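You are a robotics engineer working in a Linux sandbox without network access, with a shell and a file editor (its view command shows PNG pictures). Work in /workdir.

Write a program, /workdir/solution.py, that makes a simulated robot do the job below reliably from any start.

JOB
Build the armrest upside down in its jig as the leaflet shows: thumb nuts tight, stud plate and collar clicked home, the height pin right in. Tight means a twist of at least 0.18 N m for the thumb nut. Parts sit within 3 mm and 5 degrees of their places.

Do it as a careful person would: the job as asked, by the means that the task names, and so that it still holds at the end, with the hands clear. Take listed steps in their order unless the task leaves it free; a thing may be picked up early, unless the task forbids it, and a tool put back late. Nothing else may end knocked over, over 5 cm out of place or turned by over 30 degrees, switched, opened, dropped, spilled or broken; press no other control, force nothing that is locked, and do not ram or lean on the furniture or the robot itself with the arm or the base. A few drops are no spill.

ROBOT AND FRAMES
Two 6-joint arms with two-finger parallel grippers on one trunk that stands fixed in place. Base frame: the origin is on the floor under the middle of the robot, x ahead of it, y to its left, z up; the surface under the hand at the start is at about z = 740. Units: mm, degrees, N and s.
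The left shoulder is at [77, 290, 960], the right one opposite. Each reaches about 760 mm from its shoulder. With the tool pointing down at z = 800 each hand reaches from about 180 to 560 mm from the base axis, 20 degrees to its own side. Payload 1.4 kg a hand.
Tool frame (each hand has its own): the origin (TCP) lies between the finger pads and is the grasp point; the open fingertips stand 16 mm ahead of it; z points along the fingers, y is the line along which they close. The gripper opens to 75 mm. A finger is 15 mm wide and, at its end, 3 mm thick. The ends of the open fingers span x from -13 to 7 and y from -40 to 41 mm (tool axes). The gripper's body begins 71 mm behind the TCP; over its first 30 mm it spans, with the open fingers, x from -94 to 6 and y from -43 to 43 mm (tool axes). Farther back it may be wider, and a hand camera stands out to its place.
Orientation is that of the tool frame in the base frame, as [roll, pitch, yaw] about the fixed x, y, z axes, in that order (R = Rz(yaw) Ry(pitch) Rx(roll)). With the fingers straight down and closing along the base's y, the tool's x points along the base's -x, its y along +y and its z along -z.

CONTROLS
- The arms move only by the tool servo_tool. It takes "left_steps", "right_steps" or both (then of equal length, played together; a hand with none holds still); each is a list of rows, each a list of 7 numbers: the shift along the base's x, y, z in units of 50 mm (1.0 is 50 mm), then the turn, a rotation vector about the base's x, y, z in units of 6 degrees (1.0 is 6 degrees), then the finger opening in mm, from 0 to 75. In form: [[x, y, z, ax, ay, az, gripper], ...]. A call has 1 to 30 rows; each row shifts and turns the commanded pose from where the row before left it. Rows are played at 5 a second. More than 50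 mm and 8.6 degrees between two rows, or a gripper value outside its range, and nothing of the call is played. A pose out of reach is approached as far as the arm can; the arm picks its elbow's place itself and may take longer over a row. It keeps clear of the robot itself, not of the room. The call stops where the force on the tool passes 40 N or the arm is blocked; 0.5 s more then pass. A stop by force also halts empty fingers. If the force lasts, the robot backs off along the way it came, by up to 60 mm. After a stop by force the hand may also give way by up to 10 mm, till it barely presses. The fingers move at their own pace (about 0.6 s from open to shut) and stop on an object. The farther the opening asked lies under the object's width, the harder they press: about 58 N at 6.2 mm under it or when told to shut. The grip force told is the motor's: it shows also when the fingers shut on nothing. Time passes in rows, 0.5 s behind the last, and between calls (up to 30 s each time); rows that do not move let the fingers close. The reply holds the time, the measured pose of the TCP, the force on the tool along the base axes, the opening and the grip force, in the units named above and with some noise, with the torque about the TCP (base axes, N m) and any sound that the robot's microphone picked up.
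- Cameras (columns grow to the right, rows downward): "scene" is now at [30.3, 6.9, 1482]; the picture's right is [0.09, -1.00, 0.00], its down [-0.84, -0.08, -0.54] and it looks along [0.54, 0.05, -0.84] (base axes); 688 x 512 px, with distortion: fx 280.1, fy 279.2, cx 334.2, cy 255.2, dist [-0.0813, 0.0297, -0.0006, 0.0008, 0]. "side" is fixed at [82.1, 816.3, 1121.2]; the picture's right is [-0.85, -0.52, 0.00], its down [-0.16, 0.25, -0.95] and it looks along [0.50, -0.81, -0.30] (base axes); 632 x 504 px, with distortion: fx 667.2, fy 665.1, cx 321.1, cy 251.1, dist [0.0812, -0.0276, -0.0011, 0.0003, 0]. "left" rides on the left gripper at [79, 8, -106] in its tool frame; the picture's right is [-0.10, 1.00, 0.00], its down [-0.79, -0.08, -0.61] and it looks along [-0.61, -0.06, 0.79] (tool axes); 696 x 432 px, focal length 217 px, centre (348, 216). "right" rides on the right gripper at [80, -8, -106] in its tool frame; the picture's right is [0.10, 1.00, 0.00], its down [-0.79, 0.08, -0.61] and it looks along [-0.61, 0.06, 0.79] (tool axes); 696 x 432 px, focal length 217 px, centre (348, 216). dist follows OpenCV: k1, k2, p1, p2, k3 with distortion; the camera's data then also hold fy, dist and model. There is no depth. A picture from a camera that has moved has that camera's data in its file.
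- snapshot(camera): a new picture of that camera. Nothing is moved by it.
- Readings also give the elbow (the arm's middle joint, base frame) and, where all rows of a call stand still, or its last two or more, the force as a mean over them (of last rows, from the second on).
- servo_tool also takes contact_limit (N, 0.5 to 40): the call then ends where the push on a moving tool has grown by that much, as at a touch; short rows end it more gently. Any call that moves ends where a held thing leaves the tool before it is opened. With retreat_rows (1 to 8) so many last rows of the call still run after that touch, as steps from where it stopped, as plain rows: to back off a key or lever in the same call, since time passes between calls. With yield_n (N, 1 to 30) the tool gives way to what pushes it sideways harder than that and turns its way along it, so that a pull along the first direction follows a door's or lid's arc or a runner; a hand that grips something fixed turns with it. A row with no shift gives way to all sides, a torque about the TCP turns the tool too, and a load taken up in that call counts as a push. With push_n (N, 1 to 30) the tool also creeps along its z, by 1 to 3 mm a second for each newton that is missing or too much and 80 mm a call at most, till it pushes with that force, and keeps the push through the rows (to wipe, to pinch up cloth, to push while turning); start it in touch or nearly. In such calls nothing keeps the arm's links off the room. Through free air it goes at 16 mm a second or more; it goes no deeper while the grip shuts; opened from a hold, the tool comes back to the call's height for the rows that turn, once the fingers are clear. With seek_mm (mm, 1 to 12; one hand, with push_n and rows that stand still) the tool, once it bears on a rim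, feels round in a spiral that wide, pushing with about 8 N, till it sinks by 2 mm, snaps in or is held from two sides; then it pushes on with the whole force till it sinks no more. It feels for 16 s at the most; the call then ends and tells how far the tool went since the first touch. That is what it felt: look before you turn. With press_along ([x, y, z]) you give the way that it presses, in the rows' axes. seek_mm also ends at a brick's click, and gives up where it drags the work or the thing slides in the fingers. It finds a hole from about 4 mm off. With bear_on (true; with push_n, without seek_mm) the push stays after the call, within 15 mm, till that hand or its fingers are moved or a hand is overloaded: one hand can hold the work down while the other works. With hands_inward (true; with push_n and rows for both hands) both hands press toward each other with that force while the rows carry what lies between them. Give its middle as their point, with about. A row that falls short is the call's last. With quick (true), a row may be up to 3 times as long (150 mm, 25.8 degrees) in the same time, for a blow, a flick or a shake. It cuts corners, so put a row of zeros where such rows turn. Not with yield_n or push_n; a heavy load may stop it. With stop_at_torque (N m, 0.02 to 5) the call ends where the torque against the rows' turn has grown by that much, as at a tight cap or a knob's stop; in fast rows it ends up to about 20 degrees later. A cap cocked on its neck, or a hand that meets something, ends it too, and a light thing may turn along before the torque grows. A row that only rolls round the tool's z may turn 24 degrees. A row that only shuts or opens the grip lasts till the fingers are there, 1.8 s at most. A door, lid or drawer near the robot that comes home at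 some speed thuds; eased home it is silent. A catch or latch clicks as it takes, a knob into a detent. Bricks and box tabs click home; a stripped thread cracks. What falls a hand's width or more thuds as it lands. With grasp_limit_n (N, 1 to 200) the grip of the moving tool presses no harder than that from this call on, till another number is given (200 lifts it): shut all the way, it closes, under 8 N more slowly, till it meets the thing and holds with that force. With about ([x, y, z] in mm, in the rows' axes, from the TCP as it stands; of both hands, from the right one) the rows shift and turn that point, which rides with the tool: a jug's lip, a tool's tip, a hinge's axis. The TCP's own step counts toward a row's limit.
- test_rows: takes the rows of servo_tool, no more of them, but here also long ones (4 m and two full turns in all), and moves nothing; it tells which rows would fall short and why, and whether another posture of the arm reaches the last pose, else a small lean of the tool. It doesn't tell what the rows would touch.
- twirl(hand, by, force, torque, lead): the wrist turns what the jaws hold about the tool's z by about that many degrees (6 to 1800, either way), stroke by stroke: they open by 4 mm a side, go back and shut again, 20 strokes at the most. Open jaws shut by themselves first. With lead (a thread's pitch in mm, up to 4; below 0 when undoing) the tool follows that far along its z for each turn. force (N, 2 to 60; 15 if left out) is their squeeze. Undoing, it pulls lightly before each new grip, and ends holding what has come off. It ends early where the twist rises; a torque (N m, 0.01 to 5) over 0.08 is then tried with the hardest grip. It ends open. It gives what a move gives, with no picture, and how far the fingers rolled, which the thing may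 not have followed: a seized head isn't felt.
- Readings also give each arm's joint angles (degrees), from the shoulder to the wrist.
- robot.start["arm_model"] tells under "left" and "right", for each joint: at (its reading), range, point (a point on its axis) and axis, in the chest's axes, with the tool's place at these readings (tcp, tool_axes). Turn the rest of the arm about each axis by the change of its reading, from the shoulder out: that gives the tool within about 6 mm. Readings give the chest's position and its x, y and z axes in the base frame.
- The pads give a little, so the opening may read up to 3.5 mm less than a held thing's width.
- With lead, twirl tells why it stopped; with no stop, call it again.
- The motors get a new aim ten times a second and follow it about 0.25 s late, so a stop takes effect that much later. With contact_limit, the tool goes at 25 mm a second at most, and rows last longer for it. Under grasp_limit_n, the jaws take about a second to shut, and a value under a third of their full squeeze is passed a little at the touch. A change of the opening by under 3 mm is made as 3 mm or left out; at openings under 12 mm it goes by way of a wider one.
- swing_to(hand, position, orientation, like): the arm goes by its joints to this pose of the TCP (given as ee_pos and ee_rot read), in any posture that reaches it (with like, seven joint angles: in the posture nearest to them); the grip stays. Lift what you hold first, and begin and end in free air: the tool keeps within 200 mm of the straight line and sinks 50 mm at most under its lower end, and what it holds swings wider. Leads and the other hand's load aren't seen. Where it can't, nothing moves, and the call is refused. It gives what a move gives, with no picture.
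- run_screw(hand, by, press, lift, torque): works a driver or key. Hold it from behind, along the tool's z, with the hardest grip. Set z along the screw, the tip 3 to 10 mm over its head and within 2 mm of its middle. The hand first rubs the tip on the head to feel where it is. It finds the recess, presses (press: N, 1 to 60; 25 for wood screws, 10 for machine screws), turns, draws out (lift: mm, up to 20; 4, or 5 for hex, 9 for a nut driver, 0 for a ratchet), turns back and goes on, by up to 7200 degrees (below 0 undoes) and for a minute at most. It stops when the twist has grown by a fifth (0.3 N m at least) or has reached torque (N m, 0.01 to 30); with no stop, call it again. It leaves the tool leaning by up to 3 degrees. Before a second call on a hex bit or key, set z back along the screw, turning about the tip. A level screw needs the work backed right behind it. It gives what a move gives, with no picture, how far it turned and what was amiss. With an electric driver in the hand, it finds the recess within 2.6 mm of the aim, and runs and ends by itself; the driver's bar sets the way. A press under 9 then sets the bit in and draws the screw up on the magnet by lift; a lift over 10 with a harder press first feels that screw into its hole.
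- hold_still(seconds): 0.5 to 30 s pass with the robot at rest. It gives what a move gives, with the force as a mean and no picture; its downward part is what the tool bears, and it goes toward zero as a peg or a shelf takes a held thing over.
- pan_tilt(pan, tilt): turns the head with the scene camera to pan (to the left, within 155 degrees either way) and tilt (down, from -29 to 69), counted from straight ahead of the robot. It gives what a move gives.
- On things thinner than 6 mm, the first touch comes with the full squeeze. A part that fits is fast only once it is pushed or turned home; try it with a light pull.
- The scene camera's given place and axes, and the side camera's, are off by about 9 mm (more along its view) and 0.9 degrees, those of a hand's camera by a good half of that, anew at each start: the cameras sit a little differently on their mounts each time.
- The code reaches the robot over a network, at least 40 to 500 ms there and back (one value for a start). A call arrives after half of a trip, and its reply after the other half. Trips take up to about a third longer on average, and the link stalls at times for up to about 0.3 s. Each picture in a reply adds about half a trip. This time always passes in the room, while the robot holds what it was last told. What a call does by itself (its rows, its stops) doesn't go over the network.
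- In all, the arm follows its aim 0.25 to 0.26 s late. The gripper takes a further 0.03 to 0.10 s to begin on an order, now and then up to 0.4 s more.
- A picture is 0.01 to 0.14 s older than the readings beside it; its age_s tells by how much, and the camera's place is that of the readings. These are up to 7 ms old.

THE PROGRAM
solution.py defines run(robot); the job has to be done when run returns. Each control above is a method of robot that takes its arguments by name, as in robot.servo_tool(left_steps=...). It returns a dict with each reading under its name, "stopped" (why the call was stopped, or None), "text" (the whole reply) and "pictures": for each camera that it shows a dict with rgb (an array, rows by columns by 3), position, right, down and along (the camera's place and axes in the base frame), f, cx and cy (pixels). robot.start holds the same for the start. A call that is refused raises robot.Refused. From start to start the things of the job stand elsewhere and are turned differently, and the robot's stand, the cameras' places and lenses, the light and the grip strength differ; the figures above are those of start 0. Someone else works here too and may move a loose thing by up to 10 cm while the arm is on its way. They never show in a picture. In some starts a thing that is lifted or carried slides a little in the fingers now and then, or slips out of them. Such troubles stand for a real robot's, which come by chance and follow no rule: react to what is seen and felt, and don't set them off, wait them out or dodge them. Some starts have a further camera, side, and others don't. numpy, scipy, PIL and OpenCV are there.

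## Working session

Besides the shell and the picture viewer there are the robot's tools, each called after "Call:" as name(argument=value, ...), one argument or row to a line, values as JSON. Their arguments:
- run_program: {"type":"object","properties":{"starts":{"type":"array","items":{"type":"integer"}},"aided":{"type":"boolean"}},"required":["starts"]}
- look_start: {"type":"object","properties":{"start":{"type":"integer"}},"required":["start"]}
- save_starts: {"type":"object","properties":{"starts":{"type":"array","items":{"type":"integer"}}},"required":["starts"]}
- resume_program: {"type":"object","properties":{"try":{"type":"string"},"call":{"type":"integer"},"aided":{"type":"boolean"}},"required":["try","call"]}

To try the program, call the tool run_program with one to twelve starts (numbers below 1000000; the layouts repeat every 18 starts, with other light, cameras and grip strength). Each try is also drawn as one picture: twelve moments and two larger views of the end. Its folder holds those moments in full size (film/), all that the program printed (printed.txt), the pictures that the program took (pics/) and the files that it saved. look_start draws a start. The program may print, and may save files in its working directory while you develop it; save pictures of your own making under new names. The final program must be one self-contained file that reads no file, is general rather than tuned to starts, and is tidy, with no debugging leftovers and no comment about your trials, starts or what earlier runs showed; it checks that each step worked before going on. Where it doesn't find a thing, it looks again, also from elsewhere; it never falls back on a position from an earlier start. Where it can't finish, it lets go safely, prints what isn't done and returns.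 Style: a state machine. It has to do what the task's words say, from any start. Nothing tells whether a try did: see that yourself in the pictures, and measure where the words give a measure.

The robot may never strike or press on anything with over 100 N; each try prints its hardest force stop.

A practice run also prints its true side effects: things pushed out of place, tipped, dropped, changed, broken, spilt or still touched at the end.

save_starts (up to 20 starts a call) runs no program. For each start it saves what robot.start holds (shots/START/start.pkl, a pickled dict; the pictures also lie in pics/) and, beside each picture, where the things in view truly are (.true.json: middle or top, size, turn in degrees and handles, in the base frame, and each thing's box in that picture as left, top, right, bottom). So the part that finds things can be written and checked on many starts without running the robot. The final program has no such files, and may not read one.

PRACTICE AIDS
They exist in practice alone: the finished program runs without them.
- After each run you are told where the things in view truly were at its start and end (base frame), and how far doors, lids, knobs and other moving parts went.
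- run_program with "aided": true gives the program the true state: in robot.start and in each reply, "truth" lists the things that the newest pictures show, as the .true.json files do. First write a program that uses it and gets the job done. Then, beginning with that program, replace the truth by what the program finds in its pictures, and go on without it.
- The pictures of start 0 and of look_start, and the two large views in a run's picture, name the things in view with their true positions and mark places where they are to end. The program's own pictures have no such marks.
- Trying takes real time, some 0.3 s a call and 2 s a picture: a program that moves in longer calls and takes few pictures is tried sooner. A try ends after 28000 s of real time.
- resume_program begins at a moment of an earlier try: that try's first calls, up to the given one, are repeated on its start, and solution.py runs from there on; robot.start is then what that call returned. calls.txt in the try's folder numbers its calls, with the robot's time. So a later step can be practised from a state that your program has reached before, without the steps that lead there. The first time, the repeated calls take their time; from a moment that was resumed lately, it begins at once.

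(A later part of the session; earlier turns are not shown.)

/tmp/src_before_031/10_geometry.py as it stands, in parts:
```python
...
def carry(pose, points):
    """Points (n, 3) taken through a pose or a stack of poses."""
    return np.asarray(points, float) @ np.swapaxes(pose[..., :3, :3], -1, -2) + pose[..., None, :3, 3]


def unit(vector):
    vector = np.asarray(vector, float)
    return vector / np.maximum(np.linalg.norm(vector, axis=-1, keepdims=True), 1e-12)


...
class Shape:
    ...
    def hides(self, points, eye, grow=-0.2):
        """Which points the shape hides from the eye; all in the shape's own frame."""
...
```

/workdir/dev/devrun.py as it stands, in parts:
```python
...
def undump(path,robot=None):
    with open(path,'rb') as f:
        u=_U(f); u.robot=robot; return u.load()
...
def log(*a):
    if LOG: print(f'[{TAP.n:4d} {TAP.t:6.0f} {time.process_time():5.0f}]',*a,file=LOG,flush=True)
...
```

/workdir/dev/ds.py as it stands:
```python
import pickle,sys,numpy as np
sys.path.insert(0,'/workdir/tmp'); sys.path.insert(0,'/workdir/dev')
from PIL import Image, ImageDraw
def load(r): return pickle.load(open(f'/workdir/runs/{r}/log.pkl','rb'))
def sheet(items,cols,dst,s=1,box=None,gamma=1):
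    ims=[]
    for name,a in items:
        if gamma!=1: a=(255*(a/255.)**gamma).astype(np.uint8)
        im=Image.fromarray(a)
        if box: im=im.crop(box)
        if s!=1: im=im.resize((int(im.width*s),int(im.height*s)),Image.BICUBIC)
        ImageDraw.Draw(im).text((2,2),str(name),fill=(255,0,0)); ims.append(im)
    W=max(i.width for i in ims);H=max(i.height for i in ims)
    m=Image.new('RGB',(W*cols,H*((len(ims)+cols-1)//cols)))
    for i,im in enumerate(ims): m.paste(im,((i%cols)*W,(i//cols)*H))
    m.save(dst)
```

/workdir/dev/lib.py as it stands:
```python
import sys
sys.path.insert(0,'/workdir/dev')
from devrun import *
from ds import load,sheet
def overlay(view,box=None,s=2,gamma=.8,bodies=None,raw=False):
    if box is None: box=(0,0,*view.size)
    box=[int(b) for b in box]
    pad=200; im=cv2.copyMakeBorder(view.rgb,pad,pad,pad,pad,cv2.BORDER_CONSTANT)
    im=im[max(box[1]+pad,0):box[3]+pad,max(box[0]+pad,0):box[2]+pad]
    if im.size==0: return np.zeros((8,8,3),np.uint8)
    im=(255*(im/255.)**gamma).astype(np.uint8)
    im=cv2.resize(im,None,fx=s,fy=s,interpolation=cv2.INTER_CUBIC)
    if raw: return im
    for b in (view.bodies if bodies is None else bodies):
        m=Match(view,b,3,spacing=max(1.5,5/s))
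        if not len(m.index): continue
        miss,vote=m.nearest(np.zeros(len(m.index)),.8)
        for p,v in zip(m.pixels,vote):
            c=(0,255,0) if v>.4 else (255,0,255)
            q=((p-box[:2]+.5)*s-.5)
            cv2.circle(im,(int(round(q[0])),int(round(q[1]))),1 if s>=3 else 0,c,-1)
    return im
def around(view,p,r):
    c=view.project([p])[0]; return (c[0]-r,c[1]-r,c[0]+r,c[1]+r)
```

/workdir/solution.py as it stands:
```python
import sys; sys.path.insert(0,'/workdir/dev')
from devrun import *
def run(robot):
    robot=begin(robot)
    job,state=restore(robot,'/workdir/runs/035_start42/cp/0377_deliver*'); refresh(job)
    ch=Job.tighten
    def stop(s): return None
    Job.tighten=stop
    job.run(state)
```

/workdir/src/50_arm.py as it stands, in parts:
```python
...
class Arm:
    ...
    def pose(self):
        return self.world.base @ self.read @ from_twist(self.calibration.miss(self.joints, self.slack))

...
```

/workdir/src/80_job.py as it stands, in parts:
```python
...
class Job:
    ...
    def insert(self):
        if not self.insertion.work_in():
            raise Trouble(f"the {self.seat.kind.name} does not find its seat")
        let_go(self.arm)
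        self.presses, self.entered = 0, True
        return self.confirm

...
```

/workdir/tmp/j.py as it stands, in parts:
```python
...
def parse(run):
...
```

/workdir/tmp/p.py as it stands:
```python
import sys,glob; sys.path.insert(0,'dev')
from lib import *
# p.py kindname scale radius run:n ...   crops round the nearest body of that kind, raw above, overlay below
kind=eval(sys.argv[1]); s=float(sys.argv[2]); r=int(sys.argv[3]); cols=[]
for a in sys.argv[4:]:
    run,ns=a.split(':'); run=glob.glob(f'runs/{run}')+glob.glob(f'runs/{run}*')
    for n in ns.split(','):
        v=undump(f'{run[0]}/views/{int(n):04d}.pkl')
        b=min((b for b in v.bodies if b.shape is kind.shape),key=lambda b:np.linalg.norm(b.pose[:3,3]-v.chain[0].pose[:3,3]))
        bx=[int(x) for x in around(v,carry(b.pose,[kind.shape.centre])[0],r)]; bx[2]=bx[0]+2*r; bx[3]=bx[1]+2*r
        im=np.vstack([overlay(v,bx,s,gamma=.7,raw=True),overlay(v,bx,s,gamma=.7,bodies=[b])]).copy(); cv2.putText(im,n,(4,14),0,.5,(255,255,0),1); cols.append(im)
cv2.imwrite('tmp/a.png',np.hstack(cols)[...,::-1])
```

```bash
cd /workdir && cat src/60_survey.py && cat src/00_head.py && cat dev/devrun.py && cat tmp/full.py
```

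```text
# ---------------------------------------------------------------- looking over the bench

def open_ground(world):
    """Spots on the table where a loose part may lie."""
    spots = grid(np.arange(-280, 231, 30), np.arange(-510, 421, 30), 15)
    return spots[world.leaflet.shape.height(carry(inv(world.leaflet.pose), spots)) > 5]


def survey(arms, spots, wanted=2.2, most=18, distances=(200, 330)):
    """Pictures that show every spot from several sides."""
    views, seen, need = [], [], np.full(len(spots), wanted)
    for _ in range(most):
        offers = []
        for arm in arms:
            if arm.held:
                continue
            joints, cameras = arm.viewpoints(spots[need > 0.3], distances, 4000)
            sights = unit(cameras[:, None, :3, 3] - spots)
            gain = np.clip((arm.shows(cameras, spots) - 0.45) / 0.45, 0, 1) * np.clip(sights[..., 2] / 0.6, 0, 1)
            for earlier, amount in seen:
                gain *= 1 - amount * np.clip(1 - angle_between(sights, earlier) / 35, 0, 1)
            worth = np.minimum(gain, need) @ (0.4 + need / wanted) * (1 - arm.sweep(arm.joints, joints) / 6000)
            offers.append((worth.max(initial=0), arm, joints, worth))
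        best, arm, joints, worth = max(offers, key=lambda offer: offer[0])
        if best < 0.02 * len(spots):
            break
        if arm.other.sweep(arm.other.joints, arm.HOME[arm.other.side]) > 40 and arm.other.pose[1, 3] * SIDES[arm.side] > -150:
            arm.other.go_home()
        view = arm.look() if arm.visit_best(joints, worth) else None
        if view:
            sights = unit(view.pose[:3, 3] - spots)
            gain = np.clip((arm.shows(view.pose[None], spots)[0] - 0.45) / 0.45, 0, 1) * np.clip(sights[:, 2] / 0.6, 0, 1)
            amount = gain.copy()
            for earlier, share in seen:
                gain *= 1 - share * np.clip(1 - angle_between(sights, earlier) / 35, 0, 1)
            need = np.maximum(need - gain, 0)
            seen.append((sights, amount))
            views.append(view)
            if need.max() <= 0.3:
                break
    return views


def inspect(arm, part, earlier=(), farthest=200):
    """A close picture of one part from a side from which it has not been seen yet, or None."""
    shape = part.kind.shape
    points = carry(part.pose, shape.cloud[::len(shape.cloud) // 30 + 1])
    joints, cameras = arm.viewpoints(part.middle[None], (110 + shape.radius / 2, farthest + shape.radius / 2))
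    worth = arm.shows(cameras, points).mean(1) * (1 - arm.sweep(arm.joints, joints) / 4000)
    for view in earlier:
        sine = np.linalg.norm(np.cross(unit(cameras[:, :3, 3] - part.middle), unit(view.pose[:3, 3] - part.middle)), axis=1)
        worth *= np.minimum(sine / 0.8, 1)
    others = [body for body in arm.world.in_sight() + arm.other.as_seen() if body is not part.body]
    order = np.argsort(-worth)
    worth[order[80:]] = 0
    for k in order[:80]:
        hidden = [body.shape.hides(carry(inv(body.pose), points), carry(inv(body.pose), cameras[k, None, :3, 3])[0]) for body in others]
        worth[k] *= 1 - np.any(hidden, 0).mean()
    return arm.look() if arm.visit_best(joints, worth) else None
import copy
import os
from collections import namedtuple

os.environ.setdefault("OPENBLAS_NUM_THREADS", "1")

import cv2
import numpy as np
from scipy.spatial import ConvexHull
from scipy.spatial.transform import Rotation

cv2.setNumThreads(1)
"""Development wrapper: runs the sources with logging hooks."""
import glob,sys,pickle,time,io,traceback,os
for _f in sorted(glob.glob('/workdir/src/*.py')):
    exec(compile(open(_f).read(),_f,'exec'))
np.set_printoptions(precision=2,suppress=True,linewidth=200)
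_G=globals()
def _named():
    d={}
    for k,v in list(_G.items()):
        if isinstance(v,Kind): d['K:'+k]=v; d['S:'+k]=v.shape
        elif isinstance(v,Shape): d['G:'+k]=v
    for s in (1,-1): d[f'F:{s}']=FINGERS[s]
    for s in SIDES: d['B:'+s]=BODY_ROOM[s]
    return d
class _P(pickle.Pickler):
    def __init__(s,f): super().__init__(f); s.ids={id(v):k for k,v in _named().items()}
    def persistent_id(s,o):
        if isinstance(o,Tap): return 'robot'
        return s.ids.get(id(o))
class _U(pickle.Unpickler):
    robot=None
    def find_class(s,m,n):
        if n in _G and m in ('devrun','lib','__main__','builtins') and isinstance(_G[n],type): return _G[n]
        return super().find_class(m,n)
    def persistent_load(s,k): return s.robot if k=='robot' else _named()[k]
def dump(o,path):
    with open(path,'wb') as f: _P(f).dump(o)
def undump(path,robot=None):
    with open(path,'rb') as f:
        u=_U(f); u.robot=robot; return u.load()
View.__getstate__=lambda s:{k:v for k,v in s.__dict__.items() if k in('chain','bodies','focal','middle','rgb','size','quality','n')}
def _setstate(s,d):
    s.__dict__.update(d); s.smooth=cv2.GaussianBlur(s.rgb.astype(np.float32),(0,0),0.6)
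View.__setstate__=_setstate
LOG=None; T0=time.time(); TAP=None
def log(*a):
    if LOG: print(f'[{TAP.n:4d} {TAP.t:6.0f} {time.process_time():5.0f}]',*a,file=LOG,flush=True)
class Tap:
    def __init__(s,robot):
        s.raw=open('raw.txt','w'); s.r=robot; s.n=0; s.t=robot.start['time']; s.start=robot.start; s.Refused=robot.Refused; s.pics=0
    def __getattr__(s,k):
        f=getattr(s.r,k)
        def g(**kw):
            r=f(**kw); s.n+=1; print('#',s.n,k,{a:(np.round(b,3).tolist() if isinstance(b,list) else b) for a,b in kw.items()},'\n'+r['text'],file=s.raw,flush=True); s.t=r.get('time',s.t); s.last=r
            if k=='snapshot': s.pics+=1
            else:
                h='left' if 'left_steps' in kw else 'right' if 'right_steps' in kw else kw.get('hand')
                if h:
                    rows=np.array(kw.get(h+'_steps',[[0]*7]))
                    ex={a:b for a,b in kw.items() if not a.endswith('_steps') and a!='press_along'}
                    txt=[l for l in r["text"].split("\n") if l and not any(l.startswith(p) for p in("time:","left_","right_","chest","head","left joints","right joints"))]
                    log('   ',k[:5],h[0],len(rows),rows[:,:6].sum(0)*[50,50,50,6,6,6],'g',rows[-1,6],ex or '','->',np.array(r[h+'_ee_pos']),'F',np.array(r[h+'_contact_force']),'T',np.array(r[h+'_torque']),'gap',r[h+'_finger_gap'],r[h+'_grip_force'],' | '.join(txt))
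            return r
        return g
_look=Arm.look
def _logged_look(s,*a,**k):
    before=s.pose; v=_look(s,*a,**k)
    if v is None:
        log('LOOK',s.side,'FAILED'); return v
    v.n=TAP.n; tool=v.chain[0]
    log('look',s.side,'q%.2f'%v.quality,'miss',to_twist(inv(before)@tool.pose),'sd',np.sqrt(np.diag(tool.cov)))
    os.makedirs('views',exist_ok=True); dump(v,f'views/{TAP.n:04d}.pkl')
    return v
def true_of(name):
    return [(t['centre'],t['yaw'],t['tilt']) for t in TAP.last.get('truth',[]) if t['name']==name]
def begin(robot):
    global LOG,TAP
    LOG=open('log.txt','w'); TAP=Tap(robot); Arm.look=_logged_look
    return TAP
def checkpoint(job,state):
    os.makedirs('cp',exist_ok=True); name=state.__name__ if state else 'end'
    log('== STATE',name, job.seat.kind.name if getattr(job,'seat',None) else '')
    dump((job,name),f'cp/{TAP.n:04d}_{name}.pkl')
def restore(robot,path):
    """continue from a checkpoint; call numbering goes on"""
    job,name=undump(glob.glob(path)[0],robot); robot.n=int(os.path.basename(glob.glob(path)[0])[:4])
    return job,(getattr(job,name) if name!='end' else None)
Part.lays=0; Job.entered=False; Job.origin=None; Plan.extra_leg=4.0
Seat.on_column=property(lambda s: bool(s.mate) and s.mate.kind is COLUMN, lambda s,v: None)
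def refresh(job):
    for a,b in zip(job.seats,armrest()):
        for k in ('nominal','edges','travel','snap','roomy','play','shorts'): setattr(a,k,getattr(b,k))
Job.trouble=None
import sys; sys.path.insert(0,'/workdir/dev')
from devrun import *
def run(robot):
    robot=begin(robot)
    job=Job(robot)
    job.run(job.locate)
```

```bash
cd /workdir && cat src/50_arm.py
```

```text
# ---------------------------------------------------------------- one arm with its camera

class Trouble(Exception):
    """Something went otherwise than planned; the step is to be looked at anew."""


class Missing(Trouble):
    """A part is not where it was thought to be."""

    def __init__(self, part):
        super().__init__(f"the {part.kind.name} is not where it was")
        self.part = part


class Dropped(Trouble):
    """The held part has left the fingers."""

    def __init__(self, arm):
        super().__init__(f"the {arm.held.kind.name} has slipped out of the fingers")
        arm.held.body = None
        arm.held.lose(*(arm.pose @ inv(arm.read) @ straight(arm.before, arm.read, np.linspace(1, 0, 5)) @ arm.hold.pose))
        arm.held = arm.hold = None


class Shifted(Trouble):
    """The held part sits otherwise in the fingers than the plan took it to."""


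class Calibration:
    """Learns from pictures of the bench how the true pose of a tool differs from its reading."""

    SWAYS = [(30.0, np.inf, 1.2, 0.25), (8.0, 4.0, 0.5, 0.12)]  # reach in joint degrees and in pictures, mm, degrees
    JITTER = spread(0.2, 0.05)
    PLAY = np.array([0.14, 0.05, 0.03, 0.03, 0.02, 0.02])

    def __init__(self, side):
        self.side = side
        self.joints, self.rows, self.misses, self.noises, self.times = [], [], [], [], []
        self.weights = np.zeros(self.features(np.zeros(6), np.zeros(6)).shape[1])
        self.count = 0

    def features(self, joints, slack):
        """Twists of the tool for one standard deviation of each cause: the stand, zero points, flex, play, mount."""
        pose, slopes = tool_pose(self.side, joints), joint_slopes(self.side, joints)
        back = np.swapaxes(pose[..., :3, :3], -1, -2)
        axes = np.broadcast_to(np.eye(3), back.shape)
        load = np.einsum("...k,...kj->...j", pose[..., 2, :3], slopes[..., :3, :]) / [9, 8, 6, 4, 3, 3]
        return np.concatenate([
            np.concatenate([back, 0 * back], -2) * [9, 9, 3],
            twist_of_turns(pose, np.array([500, 0, TABLE_HEIGHT]), axes) * [0.2, 0.2, 1.0],
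            slopes * [0.6, 1.3, 1.3, 2.3, 1.5, 2.5],
            slopes * load[..., None, :] * 0.8,
            slopes * slack[..., None, :] * 0.05,
            np.broadcast_to(np.sqrt(spread(1.0, 0.35)), slopes.shape)], -1)

    def sway(self, joints, time):
        """Covariance of the unexplained rest with that of each sample (..., samples, 6)."""
        far = np.sum(((joints[..., None, :] - np.array(self.joints)) * [1, 1, 1, 0.7, 0.7, 0.4]) ** 2, -1)
        age = np.abs(np.asarray(time)[..., None] - np.array(self.times))
        return sum(np.exp(-0.5 * far / reach ** 2 - age / memory)[..., None] * np.diag(spread(mm, degrees))
                   for reach, memory, mm, degrees in self.SWAYS)

    def play(self, joints, slack):
        return (joint_slopes(self.side, joints) @ (slack * self.PLAY)[..., None])[..., 0]

    def learn(self, joints, slack, miss, noise):
        samples = self.joints, self.rows, self.misses, self.noises, self.times
        new = joints, self.features(joints, slack), miss - self.play(joints, slack), noise + self.JITTER, self.count
        for kept, value in zip(samples, new):
            kept.append(value)
            if len(kept) > 70:
                del kept[12]
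        self.count += 1
        n, rows = len(self.joints), np.vstack(self.rows)
        cov = np.einsum("ijk,kl->ikjl", self.sway(np.array(self.joints), self.times), np.eye(6))
        cov[np.arange(n), :, np.arange(n)] += self.noises
        self.info = np.linalg.inv(cov.reshape(6 * n, 6 * n) + rows @ rows.T)
        self.pulls = (self.info @ np.concatenate(self.misses)).reshape(n, 6)
        self.weights = rows.T @ self.pulls.ravel()

    def miss(self, joints, slack):
        """The twist from the read pose to the true one."""
        miss = self.features(joints, slack) @ self.weights + self.play(joints, slack)
        return miss + np.sum(self.sway(joints, self.count - 0.5) * self.pulls, -2) if self.joints else miss

    def doubt(self, joints, slack):
        row = self.features(joints, slack)
        cov = row @ row.T + self.JITTER + sum(spread(mm, degrees) for _, _, mm, degrees in self.SWAYS)
        if self.joints:
            shared = row @ np.vstack(self.rows).T + np.hstack([np.diag(s) for s in self.sway(joints, self.count - 0.5)])
            cov = cov - shared @ self.info @ shared.T
        return cov


def steps_between(poses):
    """Shifts and turns (base axes) that lead from each pose to the next."""
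    turns = Rotation.from_matrix(poses[1:, :3, :3] @ np.swapaxes(poses[:-1, :3, :3], 1, 2))
    return np.c_[np.diff(poses[:, :3, 3], axis=0), turns.as_rotvec(degrees=True)]


def straight(start, end, shares):
    """Poses along the straight way between two poses."""
    return start @ from_twist(np.asarray(shares)[:, None] * to_twist(inv(start) @ end))


def eased(count):
    """Shares of a way for so many rows, with a gentle start and end."""
    weights = np.minimum(np.minimum(np.arange(1, count + 1), np.arange(count, 0, -1)), 2.5)
    return np.r_[0, np.cumsum(weights)] / weights.sum()


class Arm:
    """Moves one arm to true poses in the bench frame, and looks with its camera."""

    HOME = {"left": np.array([25, -5, 112, 73, 0, 0.0]), "right": np.array([-5, -15, 115, 73, 0, 0.0])}
    MARGIN = 11.0
    RUN_UP = np.array([0.6, 0.8, 1.0, 1.0, 1.0, 1.5])  # degrees that take up the friction and play of each joint

    def __init__(self, robot, side):
        self.robot, self.side = robot, side
        self.world = self.other = None
        self.calibration = Calibration(side)
        self.dice = np.random.default_rng(1)
        self.mount = self.held = self.hold = self.shown = self.emphasis = self.view = None
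        self.order, self.pinch, self.clicks = 75.0, 0.0, 0
        self.slack, self.joints = np.zeros(6), joints_of(side, robot.start)
        self.note(robot.start)
        self.before = self.read

    # ------------------------------------------------ readings

    def note(self, reply):
        self.reply = reply
        self.gap = reply[self.side + "_finger_gap"]
        self.read = pose_of(self.side, reply)
        self.note_joints(solve_joints(self.side, self.read)[0])

    def note_joints(self, joints):
        """The links lag behind the motors by the play of the gears."""
        self.slack = np.clip(self.slack - (joints - self.joints) / 0.15, -1, 1)
        self.joints = joints

    @property
    def pose(self):
        return self.world.base @ self.read @ from_twist(self.calibration.miss(self.joints, self.slack))

    def pose_at(self, joints):
        return self.world.base @ tool_pose(self.side, joints) @ from_twist(self.calibration.miss(joints, 0 * joints))

    def aim(self, poses):
        """The readings at which the tool is truly at these poses, their joints, and the room to the limits."""
        wanted = inv(self.world.base) @ poses
        joints, room = solve_joints(self.side, wanted)
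        for _ in range(2):
            read = wanted @ inv(from_twist(self.calibration.miss(joints, 0 * joints)))
            joints, room = solve_joints(self.side, read)
        return read, joints, room

    def roughly(self, poses):
        """The readings for many poses, with only the arm's usual miss allowed for."""
        usual = np.array([-SIDES[self.side] * 10, 45, 70, 50, 0, 0.0])
        read = tool_pose(self.side, usual)
        return along(read[:3, :3] @ self.calibration.miss(usual, 0 * usual)[:3], -1, inv(self.world.base) @ poses)

    def reaches(self, poses):
        """Joints and room for many poses; those far out of reach are not worked out exactly."""
        joints, room = solve_joints(self.side, inv(self.world.base) @ poses)
        close = np.flatnonzero(room > -22)
        for first in range(0, len(close), 1000):
            some = close[first:first + 1000]
            _, joints[some], room[some] = self.aim(poses[some])
        return joints, room

    # ------------------------------------------------ room to move

    def balls(self, joints):
        centres, radii = link_balls(self.side, joints)
        hand = carry(tool_pose(self.side, joints), [(-44, 0, -110), (-40, 0, -55), (-5, 0, -10), (80, 0, -115)])
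        return carry(self.world.base, np.concatenate([centres, hand], -2)), np.r_[radii, 55, 70, 50, 35]

    def link_room(self, joints, limit=20.0, alone=False):
        """How far the links keep from the bench and the other arm, and the hand from its own arm."""
        centres, radii = self.balls(joints)
        room = np.full(len(joints), float(limit))
        for body in self.world.obstacles(but=[self.held]):
            height = body.shape.height(carry(inv(body.pose), centres[:, 2:-4]), 70 + limit) - radii[2:-4]
            room = np.minimum(room, height.min(1))
        others, other_radii = self.other.balls(self.HOME[self.other.side] if alone else self.other.joints)
        between = np.linalg.norm(centres[:, :, None] - others, axis=3) - radii[:, None] - other_radii
        own = np.linalg.norm(centres[:, -4:, None] - centres[:, None, :8], axis=3) - radii[-4:, None] - radii[:8]
        return np.minimum(room, np.minimum(between.min((1, 2)) - 10, own.min((1, 2))))

    def free_room(self, joints, limit=20.0):
        """How far arm, hand and load keep from everything at these joints."""
        poses, bodies = self.pose_at(joints), self.world.obstacles(but=[self.held])
        room = np.minimum(self.link_room(joints, limit),
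                          Probe.of_hand(self.side, self.gap).clearance(poses, bodies, limit))
        if self.held:
            load = Probe.of_shape(self.held.kind.shape, self.hold.pose)
            centres, radii = self.balls(joints)
            own = load.height(carry(inv(poses), centres[:, :11]), 70 + limit) - radii[:11]
            room = np.minimum(room, np.minimum(load.clearance(poses, bodies, limit), own.min(1)))
        return room

    def sweep(self, start, end):
        """About how many millimetres the hand and its load move between two sets of joints."""
        return np.linalg.norm((end - start) * [8, 8, 7, 4.5, 3.5, 2.5], axis=-1)

    def route(self, goal):
        """Joints through which the arm gets to a goal without coming near anything."""
        start = self.joints
        ends = np.minimum(self.free_room(np.array([start, goal])), self.MARGIN) - 0.5

        def free(a, b):
            joints = np.linspace(a, b, int(self.sweep(a, b) / 12) + 2)
            need = np.minimum(ends[0] + 0.08 * self.sweep(start, joints), ends[1] + 0.08 * self.sweep(goal, joints))
            need = np.minimum(need, self.MARGIN)
            return all((self.free_room(joints[k::3], self.MARGIN) >= need[k::3]).all() for k in range(min(3, len(joints))))

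        if free(start, goal):
            return [goal]
        trees = [[start]], [[goal]]
        for attempt in range(50):
            share = np.clip(self.dice.uniform(-0.3, 1.3, (12, 1)), 0, 1)
            vias = start + share * (goal - start) + self.dice.uniform(0.3, 1.6, (12, 1)) * [0, -8, 0, 4, 0, 0]
            vias += self.dice.normal(size=(12, 6)) * [5, 8, 10, 10, 10, 15] * self.dice.uniform(0, 0.6 + attempt / 10, (12, 1))
            vias = np.clip(vias, JOINT_RANGE[:, 0] + [6, 6, 28, 3, 12, 3], JOINT_RANGE[:, 1] - [6, 6, 15, 3, 12, 3])
            vias = vias[self.free_room(vias) > self.MARGIN + 3]
            for via in sorted(vias, key=lambda via: self.sweep(start, via) + self.sweep(via, goal))[:4]:
                joined = []
                for tree in trees:
                    nearest = min(tree, key=lambda way: self.sweep(way[-1], via))
                    way = next((way + [via] for way in (tree[0], nearest)[:len(tree)] if free(way[-1], via)), None)
                    if way:
                        tree.append(way)
                        joined.append(way)
                if len(joined) == 2:
                    return joined[0][1:] + joined[1][-2::-1]
        raise Trouble(f"the {self.side} arm finds no free way")

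    # ------------------------------------------------ moves

    def play(self, steps, **options):
        """Plays shifts and turns (base axes, mm and degrees); tells why they were stopped, if they were."""
        rows = np.c_[np.asarray(steps, float) / [50, 50, 50, 6, 6, 6], np.full(len(steps), self.order)].tolist()
        for first in range(0, len(rows), 30):
            self.before = self.read
            self.note(self.robot.servo_tool(**{self.side + "_steps": rows[first:first + 30]}, **options))
            self.clicks += "snap" in self.reply["text"] or "click" in self.reply["text"]
            if self.held and self.order == 0 and self.gap < 0.5 * self.pinch:
                raise Dropped(self)
            if self.reply["stopped"]:
                break
        return self.reply["stopped"]

    def press(self, way, newtons, seconds, **options):
        """Creeps in a direction of the bench frame until the tool pushes with a force."""
        way = self.world.base[:3, :3].T @ way
        return self.play(np.zeros((int(5 * seconds), 6)), push_n=newtons, press_along=way.tolist(), **options)

    def nudge(self, way, distance, pace=2.5):
        """Shifts the aim of the motors in a direction of the bench frame, wherever the tool is held up."""
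        count = int(distance / pace) + 1
        self.play(np.outer(np.r_[np.ones(count), 0], np.r_[self.world.base[:3, :3].T @ way, 0, 0, 0]) * distance / count)

    def swing(self, way):
        """Moves through some sets of joints."""
        corners = np.array([self.joints] + list(way))
        lengths = np.r_[0, np.cumsum(self.sweep(corners[:-1], corners[1:]) + 1e-6)]
        most = np.array([36, 8.0] if self.held is None else [28, 7.0])
        for count in range(1, 400):
            joints = np.array([np.interp(eased(count) * lengths[-1], lengths, column) for column in corners.T]).T
            steps = steps_between(tool_pose(self.side, joints))
            if (np.linalg.norm(steps.reshape(-1, 2, 3), axis=2) < most).all():
                break
        slack = self.slack
        stopped = self.play(steps)
        if stopped:
            raise Trouble(f"the {self.side} arm was stopped on its way: {stopped}")
        reached = self.joints
        self.slack, self.joints = slack, joints[0]
        for passed in joints[1:]:
            self.note_joints(passed)
        self.joints = reached
        if apart(self.read, tool_pose(self.side, corners[-1]))[0] > 25:
            raise Trouble(f"the {self.side} arm fell short")

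    def travel(self, goal):
        self.swing(self.route(goal))

    def go_home(self):
        if self.sweep(self.joints, self.HOME[self.side]) > 40:
            self.travel(self.HOME[self.side])

    def line(self, pose, pace=15.0, gain=1.0, **options):
        """Moves straight to a true pose, by at most so many millimetres a row."""
        read = self.reading_for(pose)
        distance, angle = apart(self.read, read)
        count = int(max(distance / pace, angle / min(pace / 2, 6))) + 1
        return self.play(steps_between(straight(self.read, read, gain * eased(count + (count > 2)))), **options)

    def land(self, pose, out, beyond=0.0):
        """Comes to a pose from a little way out, each joint from one side, so that friction and play act alike each time."""
        wanted, top = self.aim(along(out, np.array([0.0, 10]), pose))[1]
        sides = np.where(top - wanted < -0.1, -1, 1)
        tops = top + np.outer([1, 0.5, 0], sides * np.maximum(self.RUN_UP - np.abs(top - wanted), 0))
        room = self.free_room(tops, 3)
        top = tops[np.argmax(room >= room[2] - 0.5)]
        read, way = self.reading_for(pose, sides), self.world.base[:3, :3].T @ out
        miss = read[:3, 3] - self.read[:3, 3]
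        chance = np.clip(0.4 * (miss - way * (miss @ way)), -0.4, 0.4) + way * np.clip(0.6 * miss @ way, -1, 1)
        read = along(chance, -1, read)
        peak = tool_pose(self.side, top + solve_joints(self.side, read)[0] - wanted)
        rising = straight(self.read, peak, eased(int(max(np.divide(apart(self.read, peak), (14, 5)))) + 1))
        heights = np.r_[np.linspace(7.5, -beyond, 4 + int(beyond / 2.5)), -beyond]
        falling = straight(peak, along(way, heights[0], read), np.arange(4) / 4)
        stopped = self.play(steps_between(np.concatenate([rising, falling, along(way, heights, read)])))
        if stopped:
            raise Trouble(f"the {self.side} hand was stopped: {stopped}")
        self.slack = np.clip(self.slack + (top - wanted) / 0.15, -1, 1)

    def reading_for(self, pose, slack=None):
        """The reading at which the tool is truly at a pose, come to straight from here or with the play given."""
        wanted, joints, play = inv(self.world.base) @ pose, self.joints, self.slack
        for _ in range(3):
            read = wanted @ inv(from_twist(self.calibration.miss(joints, play)))
            joints, room = solve_joints(self.side, read)
            play = np.clip(self.slack - (joints - self.joints) / 0.15, -1, 1) if slack is None else slack
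        if room < -3:
            raise Trouble(f"the {self.side} arm does not reach that far")
        return read

    def arrive(self, pose, within=1.5, tries=4, pace=15.0):
        """Moves straight to a pose and makes up for what friction and sag hold back."""
        for attempt in range(tries):
            distance, angle = apart(self.pose, pose)
            if max(distance, 1.5 * angle) < within:
                break
            stopped = self.line(pose, pace, gain=1.0 if distance > 3 else 0.75)
            if stopped:
                raise Trouble(f"the {self.side} hand was stopped: {stopped}")

    def grip(self, opening, **options):
        self.order = float(np.clip(opening, 0, 75))
        self.play(np.zeros((1, 6)), **options)

    # ------------------------------------------------ the camera

    def snapshot(self):
        return self.robot.snapshot(camera=self.side)["pictures"][self.side]

    def hand_bodies(self, tool, trust=0.0):
        return ([Body(FINGERS[sign], [tool, Node(shift(y=sign * self.gap / 2))], trust, 0.9 * (trust == 0)) for sign in (1, -1)]
                + [Body(PALM_SHAPE, [tool], 0, 1)])

    def find_mount(self):
        """Finds from the fingers' outlines where the camera truly sits on the hand."""
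        tool, views = Node(np.eye(4)), []
        mount = Node(None, spread(4.5, 0.3))
        for opening in (30, 75):
            self.grip(opening)
            self.play(np.zeros((2, 6)))
            picture = self.snapshot()
            views.append(View(picture, [tool, mount], self.hand_bodies(tool, trust=1.0)))
        mount.pose = inv(self.read) @ camera_pose(picture)
        fit = Fit(views, [mount])
        fit.capture(30)
        fit.capture(8)
        fit.settle()
        self.mount = Node(mount.pose)
        self.lens = views[0]
        return min(support([view], finger)[1] for view in views for finger in view.bodies[:2]) > 0.4

    def look(self, loose=(), pressed=False):
        """Takes a picture, places the hand and the loose parts by it, and returns it if the bench fits."""
        picture = self.snapshot()
        start, doubt = self.pose, self.calibration.doubt(self.joints, self.slack) + pressed * spread(2, 0.5)
        tool = Node(start)
        bodies = [body for body in self.world.in_sight() if not self.held or body is not self.held.body]
        view = View(picture, [tool, self.mount], bodies + self.hand_bodies(tool) + self.other.as_seen())
        if self.held:
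            self.held.body = Body(self.held.kind.shape, [tool, self.hold], trust=0, blur=1)
            view.bodies.append(self.held.body)
        nodes = [part.node for part in loose]
        before = [node.pose for node in nodes]
        for widen in (1.5, 5.0):
            tool.pose, tool.cov = start, doubt * widen ** 2
            for node, pose in zip(nodes, before):
                node.pose = pose
            fit = Fit([view], [tool] + nodes)
            Fit([view.without(loose)], [tool]).capture(int(np.clip(3.5 * np.sqrt(np.trace(tool.cov)), 6, 44)))
            for node in nodes:
                if np.trace(node.cov) > 1.5:
                    Fit([view], [node]).capture(int(np.clip(2.5 * np.sqrt(np.trace(node.cov)), 6, 30)))
            fit.settle()
            counts = np.array([support([view], body) for body in view.bodies if body.trust])
            view.quality = counts[:, 0] @ counts[:, 1] / max(counts[:, 0].sum(), 1)
            if view.quality > 0.42 and counts[:, 0].sum() > 400:
                break
        else:
            for node, pose in zip(nodes, before):
                node.pose = pose
            tool.pose, view.quality = start, 0
        self.view = view
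        if not view.quality:
            return None
        for node in nodes:
            node.cov = fit.cov_of(node) + upright_spread(node.pose, 0.2, 0.02, 0.02, 0.2)
        tool.cov = fit.cov_of(tool)
        if not pressed:
            self.calibration.learn(self.joints, self.slack, to_twist(inv(self.world.base @ self.read) @ tool.pose), tool.cov)
        return view

    def with_load(self, node):
        """The last picture with the held part at a node in the tool's frame, and that part's body."""
        view = copy.copy(self.view)
        body = Body(self.held.kind.shape, [view.chain[0], node])
        body.emphasis = self.emphasis
        view.bodies = [other for other in view.bodies if other is not self.held.body] + [body]
        return view, body

    def hold_seen(self, start, mm, degrees):
        """Where the last picture shows the held part, searched from a pose; with the edges that it lies on."""
        node = Node(start, slip_spread(start, mm, degrees))
        view, body = self.with_load(node)
        fit = Fit([view], [node])
        if mm > 1.5:
            fit.capture(int(min(4 * mm, 36)))
        fit.settle()
        return node.pose, Match(view, body, 3)

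    def note_edges(self):
        """Remembers which edges of the held part the camera makes out."""
        match = Match(*self.with_load(Node(self.shown)), 3, spacing=0.01)
        share = 0.35
        if self.emphasis is None:
            self.emphasis, share = np.full(len(self.held.kind.shape.points), 0.4), 0.9
        if len(match.index):
            votes = match.nearest(np.zeros(len(match.index)), 0.8)[1]
            self.emphasis[match.index] += share * (0.05 + votes - self.emphasis[match.index])

    def as_seen(self):
        """The hand as a thing in the way of the other camera."""
        tool = Node(self.pose)
        return self.hand_bodies(tool)[:2] + [Body(BODY_ROOM[self.side], [tool], 0, 8 if self.held else 25)]

    def shows(self, cameras, points):
        """How well cameras (n) would show points (m): pixels a millimetre, 0 behind the hand or outside."""
        mask = np.ones(self.lens.size[::-1], np.uint8)
        for body in self.hand_bodies(Node(np.eye(4))) + ([Body(self.held.kind.shape, [self.hold])] if self.held else []):
            for solid in body.shape.solids:
                corners = self.lens.pixels(carry(inv(self.mount.pose) @ body.pose, solid.points))
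                cv2.fillConvexPoly(mask, cv2.convexHull(np.clip(corners, -3000, 3000).astype(np.int32)), 0)
        mask = cv2.erode(mask, np.ones((17, 17)), borderValue=0)
        seen = carry(inv(cameras), points)
        pixels = np.clip(self.lens.pixels(seen), 0, self.lens.size - 1).astype(int)
        return mask[pixels[..., 1], pixels[..., 0]] * (seen[..., 2] > 30) * self.lens.focal[0] / np.linalg.norm(seen, axis=-1)

    def viewpoints(self, targets, distances, count=5000):
        """Random free joints from which the camera looks down on one of the targets, with the camera's poses."""
        uniform = self.dice.uniform
        ray = unit(np.c_[uniform(-0.7, 0.7, count), uniform(-0.7, -0.15, count), np.ones(count)])
        across = unit(np.cross(Y, ray))
        sight = rot(Z, uniform(0, 360, count)) @ rot(Y, 180 - np.degrees(np.arccos(uniform(0.5, 1, count))))
        turn = sight @ rot(Z, uniform(0, 360, count)) @ np.stack([across, np.cross(ray, across), ray], 1)
        cameras = frame(turn, targets[self.dice.integers(len(targets), size=count)] - sight[..., 2] * uniform(*distances, (count, 1)))
        joints, room = self.reaches(cameras @ inv(self.mount.pose))
        easy = (room > 7) & (np.abs(joints[:, 4]) < 70) & (joints[:, 2] < 155) & (joints[:, 3] > -55)
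        easy = np.flatnonzero(easy)[:700]
        easy = easy[self.free_room(joints[easy], self.MARGIN + 6) > self.MARGIN + 5]
        return joints[easy], cameras[easy]

    def visit_best(self, joints, worth):
        """Goes to the worthiest of some viewpoints that it finds a way to; tells whether there was one."""
        for k in np.argsort(-worth)[:min(5, np.sum(worth > 0))]:
            try:
                self.travel(joints[k])
                return True
            except Trouble:
                continue
        return False
```

```bash
cd /workdir && cat > dev/build.py <<'EOF'
"""Concatenates src/*.py into a self-contained solution (debug statements removed)."""
import ast,glob,sys
def is_debug(n):
    if isinstance(n,ast.Expr) and isinstance(n.value,ast.Call) and getattr(n.value.func,'id','') in('log','checkpoint'): return True
    return isinstance(n,ast.If) and not n.orelse and all(is_debug(b) for b in n.body)
parts=[]
for f in sorted(glob.glob('/workdir/src/*.py')):
    text=open(f).read(); lines=text.split('\n'); drop=set()
    for n in ast.walk(ast.parse(text)):
        if is_debug(n): drop|=set(range(n.lineno-1,n.end_lineno))
    parts.append('\n'.join(l for k,l in enumerate(lines) if k not in drop).strip('\n'))
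out='\n\n\n'.join(parts)+'\n'
compile(out,'solution.py','exec')
for word in('log(','true_of','checkpoint','traceback','truth','open('):
    for k,l in enumerate(out.split('\n')):
        if word in l: print('LEFT',word,k+1,l.strip()[:110])
open(sys.argv[1] if len(sys.argv)>1 else '/workdir/solution.py','w').write(out)
print(len(out.split('\n')),'lines')
EOF
python dev/build.py tmp/built.py; python -m pyflakes tmp/built.py 2>&1 | head -20; nproc; free -g | head -2
```

```text
LEFT log( 1011 return np.log(np.asarray(rgb, np.float32) + 4)
3162 lines
python3.13: No module named pyflakes
2
               total        used        free      shared  buff/cache   available
Mem:               3           0           3           0           0           3
```

```bash
cd /workdir && timeout 120 python tmp/p.py NUT 3 60 036_start42:498,518; echo done
```

```text
done
```

View /workdir/tmp/a.png

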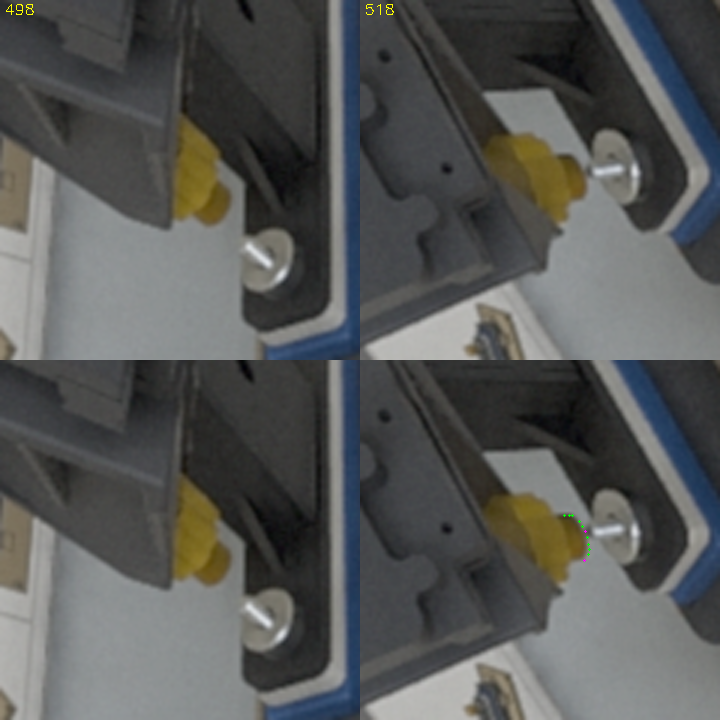

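```bash
cd /workdir && grep -n "BODY_ROOM\|blur" src/*.py | head -20; sed -n '/^class View/,/^class Match/p' src/30_vision.py
```

```text
src/20_models.py:67:BODY_ROOM = {side: Shape(PALM + [Solid([(x, y + sign * dy, z + dz) for x, dy, dz in ((-16, 0, 0), (80, 8, 10))
src/20_models.py:76:    return np.vstack([finger, finger * [1, -1, 1], BODY_ROOM[side].cloud[::2], FINGER_ROOM.corners[:4] + [0, gap / 2, 0],
src/20_models.py:77:                      (FINGER_ROOM.corners[:4] + [0, gap / 2, 0]) * [1, -1, 1], BODY_ROOM[side].corners])
src/20_models.py:82:    return np.vstack([finger, finger * [1, -1, 1], BODY_ROOM[side].corners])
src/20_models.py:88:    return np.minimum(FINGER_ROOM.height(folded, limit), BODY_ROOM[side].height(points, limit))
src/30_vision.py:48:    def __init__(self, shape, chain, trust=1.0, blur=0.0):
src/30_vision.py:51:        self.blur = blur  # mm by which it is taken larger when it hides other things
src/30_vision.py:109:                hidden[todo] = body.shape.hides(carry(back, points[todo]), carry(back, [eye])[0], body.blur - 0.2)
src/40_world.py:72:        self.rests = Body(RESTS, [], trust=0, blur=1)
src/40_world.py:74:        self.stand = Body(STAND, [Node(base)], trust=0, blur=8)
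src/40_world.py:75:        self.leaflet = Body(LEAFLET, [Node(leaflet)], trust=0, blur=3)
src/50_arm.py:382:            self.held.body = Body(self.held.kind.shape, [tool, self.hold], trust=0, blur=1)
src/50_arm.py:445:        return self.hand_bodies(tool)[:2] + [Body(BODY_ROOM[self.side], [tool], 0, 8 if self.held else 25)]
src/62_detect.py:85:                self.edges[level, k] = 100 * (near - 0.7 * cv2.blur(near, (25, 25)) - 0.1)
src/62_detect.py:87:        self.busy = np.rint(100 * (self.busy - 0.4 * cv2.blur(self.busy, (25, 25)))).astype(np.int8)
src/62_detect.py:198:        most = cv2.blur(volume.max(2), (max(3, int(shape.radius / 5)),) * 2) * self.ground
class View:
    """A picture, the chain of nodes to its camera, and the bodies that stood in it."""

    def __init__(self, picture, chain, bodies=()):
        self.chain, self.bodies = chain, list(bodies)
        self.focal = np.array([picture["f"], picture.get("fy", picture["f"])], float)
        self.middle = np.array([picture["cx"], picture["cy"]], float) - 0.5
        self.rgb = np.asarray(picture["rgb"])[..., :3]
        self.size = np.array(self.rgb.shape[1::-1])
        if "dist" in picture:
            lens = np.array([[self.focal[0], 0, self.middle[0]], [0, self.focal[1], self.middle[1]], [0, 0, 1]])
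            maps = cv2.initUndistortRectifyMap(lens, np.array(picture["dist"], float), None, lens,
                                               tuple(self.size), cv2.CV_32FC1)
            self.rgb = cv2.remap(self.rgb, *maps, cv2.INTER_CUBIC, borderMode=cv2.BORDER_REPLICATE)
        self.smooth = cv2.GaussianBlur(self.rgb.astype(np.float32), (0, 0), 0.6)

    @property
    def pose(self):
        return chain_pose(self.chain)

    def without(self, parts):
        """The same picture with some parts only in the way."""
        view, doubtful = copy.copy(self), [part.body for part in parts]
        view.bodies = [Body(body.shape, body.chain, 0, 1) if body in doubtful else body for body in self.bodies]
        return view

    def pixels(self, seen):
        """Pixels of points given in the camera's axes."""
        return seen[..., :2] / np.maximum(seen[..., 2:], 1.0) * self.focal + self.middle

    def project(self, points):
        return self.pixels(carry(inv(self.pose), points))

    def inside(self, pixels, margin=3):
        return np.all((pixels > margin) & (pixels < self.size - 1 - margin), -1)

    def on_plane(self, pixels, height):
        """Where the rays through pixels meet a level plane."""
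        pose = self.pose
        rays = np.c_[(np.atleast_2d(pixels) - self.middle) / self.focal, np.ones(len(np.atleast_2d(pixels)))]
        rays = rays @ pose[:3, :3].T
        return pose[:3, 3] + rays * ((height - pose[2, 3]) / np.minimum(rays[:, 2], -1e-3))[:, None]

    def hidden(self, points, skip=None):
        """Which points (world frame) the bodies hide."""
        eye = self.pose[:3, 3]
        hidden = np.zeros(len(points), bool)
        for body in self.bodies:
            if body is not skip and not hidden.all():
                back = inv(body.pose)
                todo = np.flatnonzero(~hidden)
                hidden[todo] = body.shape.hides(carry(back, points[todo]), carry(back, [eye])[0], body.blur - 0.2)
        return hidden

    def outline(self, body, spacing=3.0):
        """Numbers and weights of the body's edge samples that show in this picture."""
        shape, local = body.shape, inv(self.pose) @ body.pose
        eye = inv(local)[:3, 3]
        index = shape.facing(eye)
        seen = carry(local, shape.points[index])
        pixels = self.pixels(seen)
        tip = self.pixels(seen + shape.tangent[index] @ local[:3, :3].T * shape.length[index, None])
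        drawn = np.linalg.norm(tip - pixels, axis=1) * ((seen[:, 2] > 20) & self.inside(pixels))
        total = np.floor(np.cumsum(np.minimum(drawn, spacing)) / spacing)
        keep = np.diff(total, prepend=0) > 0
        index, weight = index[keep], np.maximum(drawn[keep], spacing)
        keep = ~shape.hides(shape.points[index], eye)
        index, weight = index[keep], weight[keep]
        keep = ~self.hidden(carry(body.pose, shape.points[index]), skip=body)
        return index[keep], np.minimum(weight[keep], 6.0) * (1 if body.emphasis is None else body.emphasis[index[keep]])

    def contrast(self, pixels, normals, reach):
        """Strength of the edges met along each normal, at whole pixels from -reach to reach."""
        steps = np.arange(-reach - 0.5, reach + 1)
        line = pixels[:, None] + steps[:, None] * normals[:, None]
        across = np.c_[-normals[:, 1], normals[:, 0]][:, None]
        colour = sum(cv2.remap(self.smooth, (line + k * across).astype(np.float32), None, cv2.INTER_LINEAR,
                               borderMode=cv2.BORDER_REPLICATE) for k in (-1.3, 0, 1.3)) / 3
        change = np.diff(colour, axis=1)
        grey = change.mean(2, keepdims=True)
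        slope = np.sqrt(grey[..., 0] ** 2 + 2.0 * np.mean((change - grey) ** 2, 2))
        level = colour.mean(2)
        level = np.minimum.reduce([np.roll(level, k, 1) for k in (-2, -1, 0, 1)])[:, :-1]
        return slope, 1.0 + 0.02 * level


class Match:
```

```bash
cd /workdir && sed -n '/^TIP/,$p' src/20_models.py | head -70; grep -n "def hides" -A22 src/10_geometry.py
```

```text
TIP = 16.0
# z, straight edge, back edge, inner face, outer face and outer face at the back edge of the finger on +y
FINGER_PROFILE = [(13.6, 6.2, -5.5, -0.3, 2.2, 2.9), (8.6, 5.9, -10.4, -0.2, 3.8, 3.6), (-4.4, 5.9, -22.0, 0.1, 5.4, 5.4),
                  (-22.4, 6.0, -37.9, 1.2, 11.3, 10.4), (-38.4, 6.0, -52.7, 2.3, 18.4, 18.4),
                  (-46.4, 6.1, -65.4, 2.8, 21.5, 20.8), (-52.4, 6.0, -92.1, 3.9, 24.4, 11.0),
                  (-60.4, 8.0, -91.7, 4.0, 23.0, 16.8)]


def finger_shape(sign, profile):
    cuts = [[(front, sign * inner, z), (front, sign * outer, z), (back, sign * outer_back, z), (back, sign * inner, z)]
            for z, front, back, inner, outer, outer_back in profile]
    return Shape([Solid(a + b) for a, b in zip(cuts, cuts[1:])])


FINGERS = {sign: finger_shape(sign, FINGER_PROFILE) for sign in (1, -1)}
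FINGER_ROOM = finger_shape(1, [(TIP, 7, -6, 0, 3, 3), (8.6, 7, -11, 0, 4, 4), (-4.4, 7, -22.5, 0, 6, 6), FINGER_PROFILE[3],
                               (-46.4, 7, -64, 2.8, 22, 22), (-53, 7, -94, 4, 25, 14), (-69, 10, -94, 4, 25, 20)])
PALM = [box((-96, 12), (-45, 45), (-91, -59)), box((-96, -68), (-18, 18), (-116, -91)),
        prism(circle(31, -44, sides=12), -200, -91)]
PALM_SHAPE = Shape(PALM, step=8)
BODY_ROOM = {side: Shape(PALM + [Solid([(x, y + sign * dy, z + dz) for x, dy, dz in ((-16, 0, 0), (80, 8, 10))
                                        for y in (-7, 7) for z in (-131, -117)]),
                                 box((68, 109), (sign * 8 - 16, sign * 8 + 16), (-134, -93))], step=5)
             for side, sign in SIDES.items()}


def hand_points(side, gap):
    finger = FINGER_ROOM.cloud + [0, gap / 2, 0]
    finger = np.vstack([finger[finger[:, 2] > -10], finger[finger[:, 2] <= -10][::3]])
    return np.vstack([finger, finger * [1, -1, 1], BODY_ROOM[side].cloud[::2], FINGER_ROOM.corners[:4] + [0, gap / 2, 0],
                      (FINGER_ROOM.corners[:4] + [0, gap / 2, 0]) * [1, -1, 1], BODY_ROOM[side].corners])


def hand_corners(side, gap):
    finger = FINGER_ROOM.corners + [0, gap / 2, 0]
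    return np.vstack([finger, finger * [1, -1, 1], BODY_ROOM[side].corners])


def hand_height(side, gap, points, limit):
    """How far points (tool frame) lie from the gripper."""
    folded = np.stack([points[..., 0], np.abs(points[..., 1]) - gap / 2, points[..., 2]], -1)
    return np.minimum(FINGER_ROOM.height(folded, limit), BODY_ROOM[side].height(points, limit))


# ---------------------------------------------------------------- the parts
# Each part's frame has z up as it sits in the armrest, with the origin at its foot.

def pad_shape():
    outline = rounded(220.8, 58.4, 17.8)
    return Shape([prism(outline, 0, 20, "black")] + round_sleeve(outline, (180.5, 40), 20, 25.1, "black"))


def plate_shape():
    studs = [loft((circle(3, x, 0, 16), 15.5), (circle(3, x, 0, 16), 46.5), (circle(2, x, 0, 16), 48), material="metal")
             for x in (STUD, -STUD)]
    return Shape([soft_block(178.6, 38, 15.8, 1.9, "blue")] + studs)


def strip_shape():
    holes = [rim((x, 0, z), Z * sign, 3.7) for x in (STUD, -STUD) for z, sign in ((0, -1), (8, 1))]
    return Shape([prism(rounded(170, 36, 5.2), 0, 8, "white")], holes)


def column_shape():
    solids = [prism(rounded(170.2, 36, 8), 0, 5.8, "black")] + sleeve((55.7, 29.3), (48.4, 22.3), 5.8, 96, "black")
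    solids += sleeve((57.6, 31.6), (55.7, 29.3), 86.5, 87.7, "black")
    solids += [Solid([(sign * x, y, z) for y in (-2.1, 2.1) for x, z in ((27.8, 5.8), (44, 5.8), (27.8, 30))], "black")
               for sign in (1, -1)]
    holes = [rim((x, 0, 5.8), Z, 3.4) for x in (STUD, -STUD)] + [rim((0, sign * 14.65, 42), Y * sign, 4.3) for sign in (1, -1)]
    return Shape(solids, holes)
241:    def hides(self, points, eye, grow=-0.2):
242-        """Which points the shape hides from the eye; all in the shape's own frame."""
243-        hidden = np.zeros(len(points), bool)
244-        ray = eye - points
245-        span = np.linalg.norm(ray, axis=1)
246-        way = ray / span[:, None]
247-        to_centre = self.centres - eye
248-        reach = np.clip(-way @ to_centre.T, 0, span[:, None])
249-        miss = np.sum(to_centre ** 2, 1) + reach * (reach + 2 * way @ to_centre.T)
250-        point, solid = np.nonzero(miss < (self.radii + max(grow, 0)) ** 2)
251-        if len(point):
252-            planes = self.planes[solid]
253-            height = np.einsum("npk,nk->np", planes[..., :3], points[point].astype(np.float32)) + planes[..., 3] - grow
254-            slope = np.einsum("npk,nk->np", planes[..., :3], ray[point].astype(np.float32))
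255-            cut = -height / np.where(np.abs(slope) < 1e-6, 1e-6, slope)
256-            enter = np.where(slope <= -1e-6, cut, 0).max(1)
257-            leave = np.where(slope > -1e-6, cut, 1).min(1)
258-            hidden[point[np.maximum(enter, 0) < np.minimum(leave, 1)]] = True
259-        return hidden
```

```bash
cd /workdir && cat > tmp/q1.py <<'EOF'
import sys; sys.path.insert(0,'/workdir/dev')
from lib import *
for n in (452,498,518):
    v=undump(f'runs/036_start42/views/{n:04d}.pkl')
    eye=v.pose[:3,3]
    held=[b for b in v.bodies if b.shape in (NUT.shape,SPACER.shape) and b.trust==0]
    for h in held:
        pts=carry(h.pose,h.shape.cloud[::10])
        print(n,'dist',np.linalg.norm(eye-pts.mean(0)).round(), 'sight', unit(pts.mean(0)-eye).round(2))
        for b in v.bodies:
            if b is h: continue
            back=inv(b.pose)
            a=b.shape.hides(carry(back,pts),carry(back,[eye])[0],b.blur-0.2).mean(); c=b.shape.hides(carry(back,pts),carry(back,[eye])[0]).mean()
            if a: print('   ',len(b.shape.solids),b.blur,round(a,2),round(c,2))
EOF
timeout 100 python tmp/q1.py
```

```text
452 dist 239.0 sight [ 0.48 -0.65 -0.59]
    7 0.9 0.08 0.08
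    7 0.9 0.25 0.25
498 dist 240.0 sight [ 0.59 -0.62 -0.52]
    7 0.9 0.48 0.33
    5 8 1.0 0.24
518 dist 257.0 sight [ 0.73 -0.42 -0.53]
    7 0.9 0.33 0.24
    5 8 0.81 0.33
```

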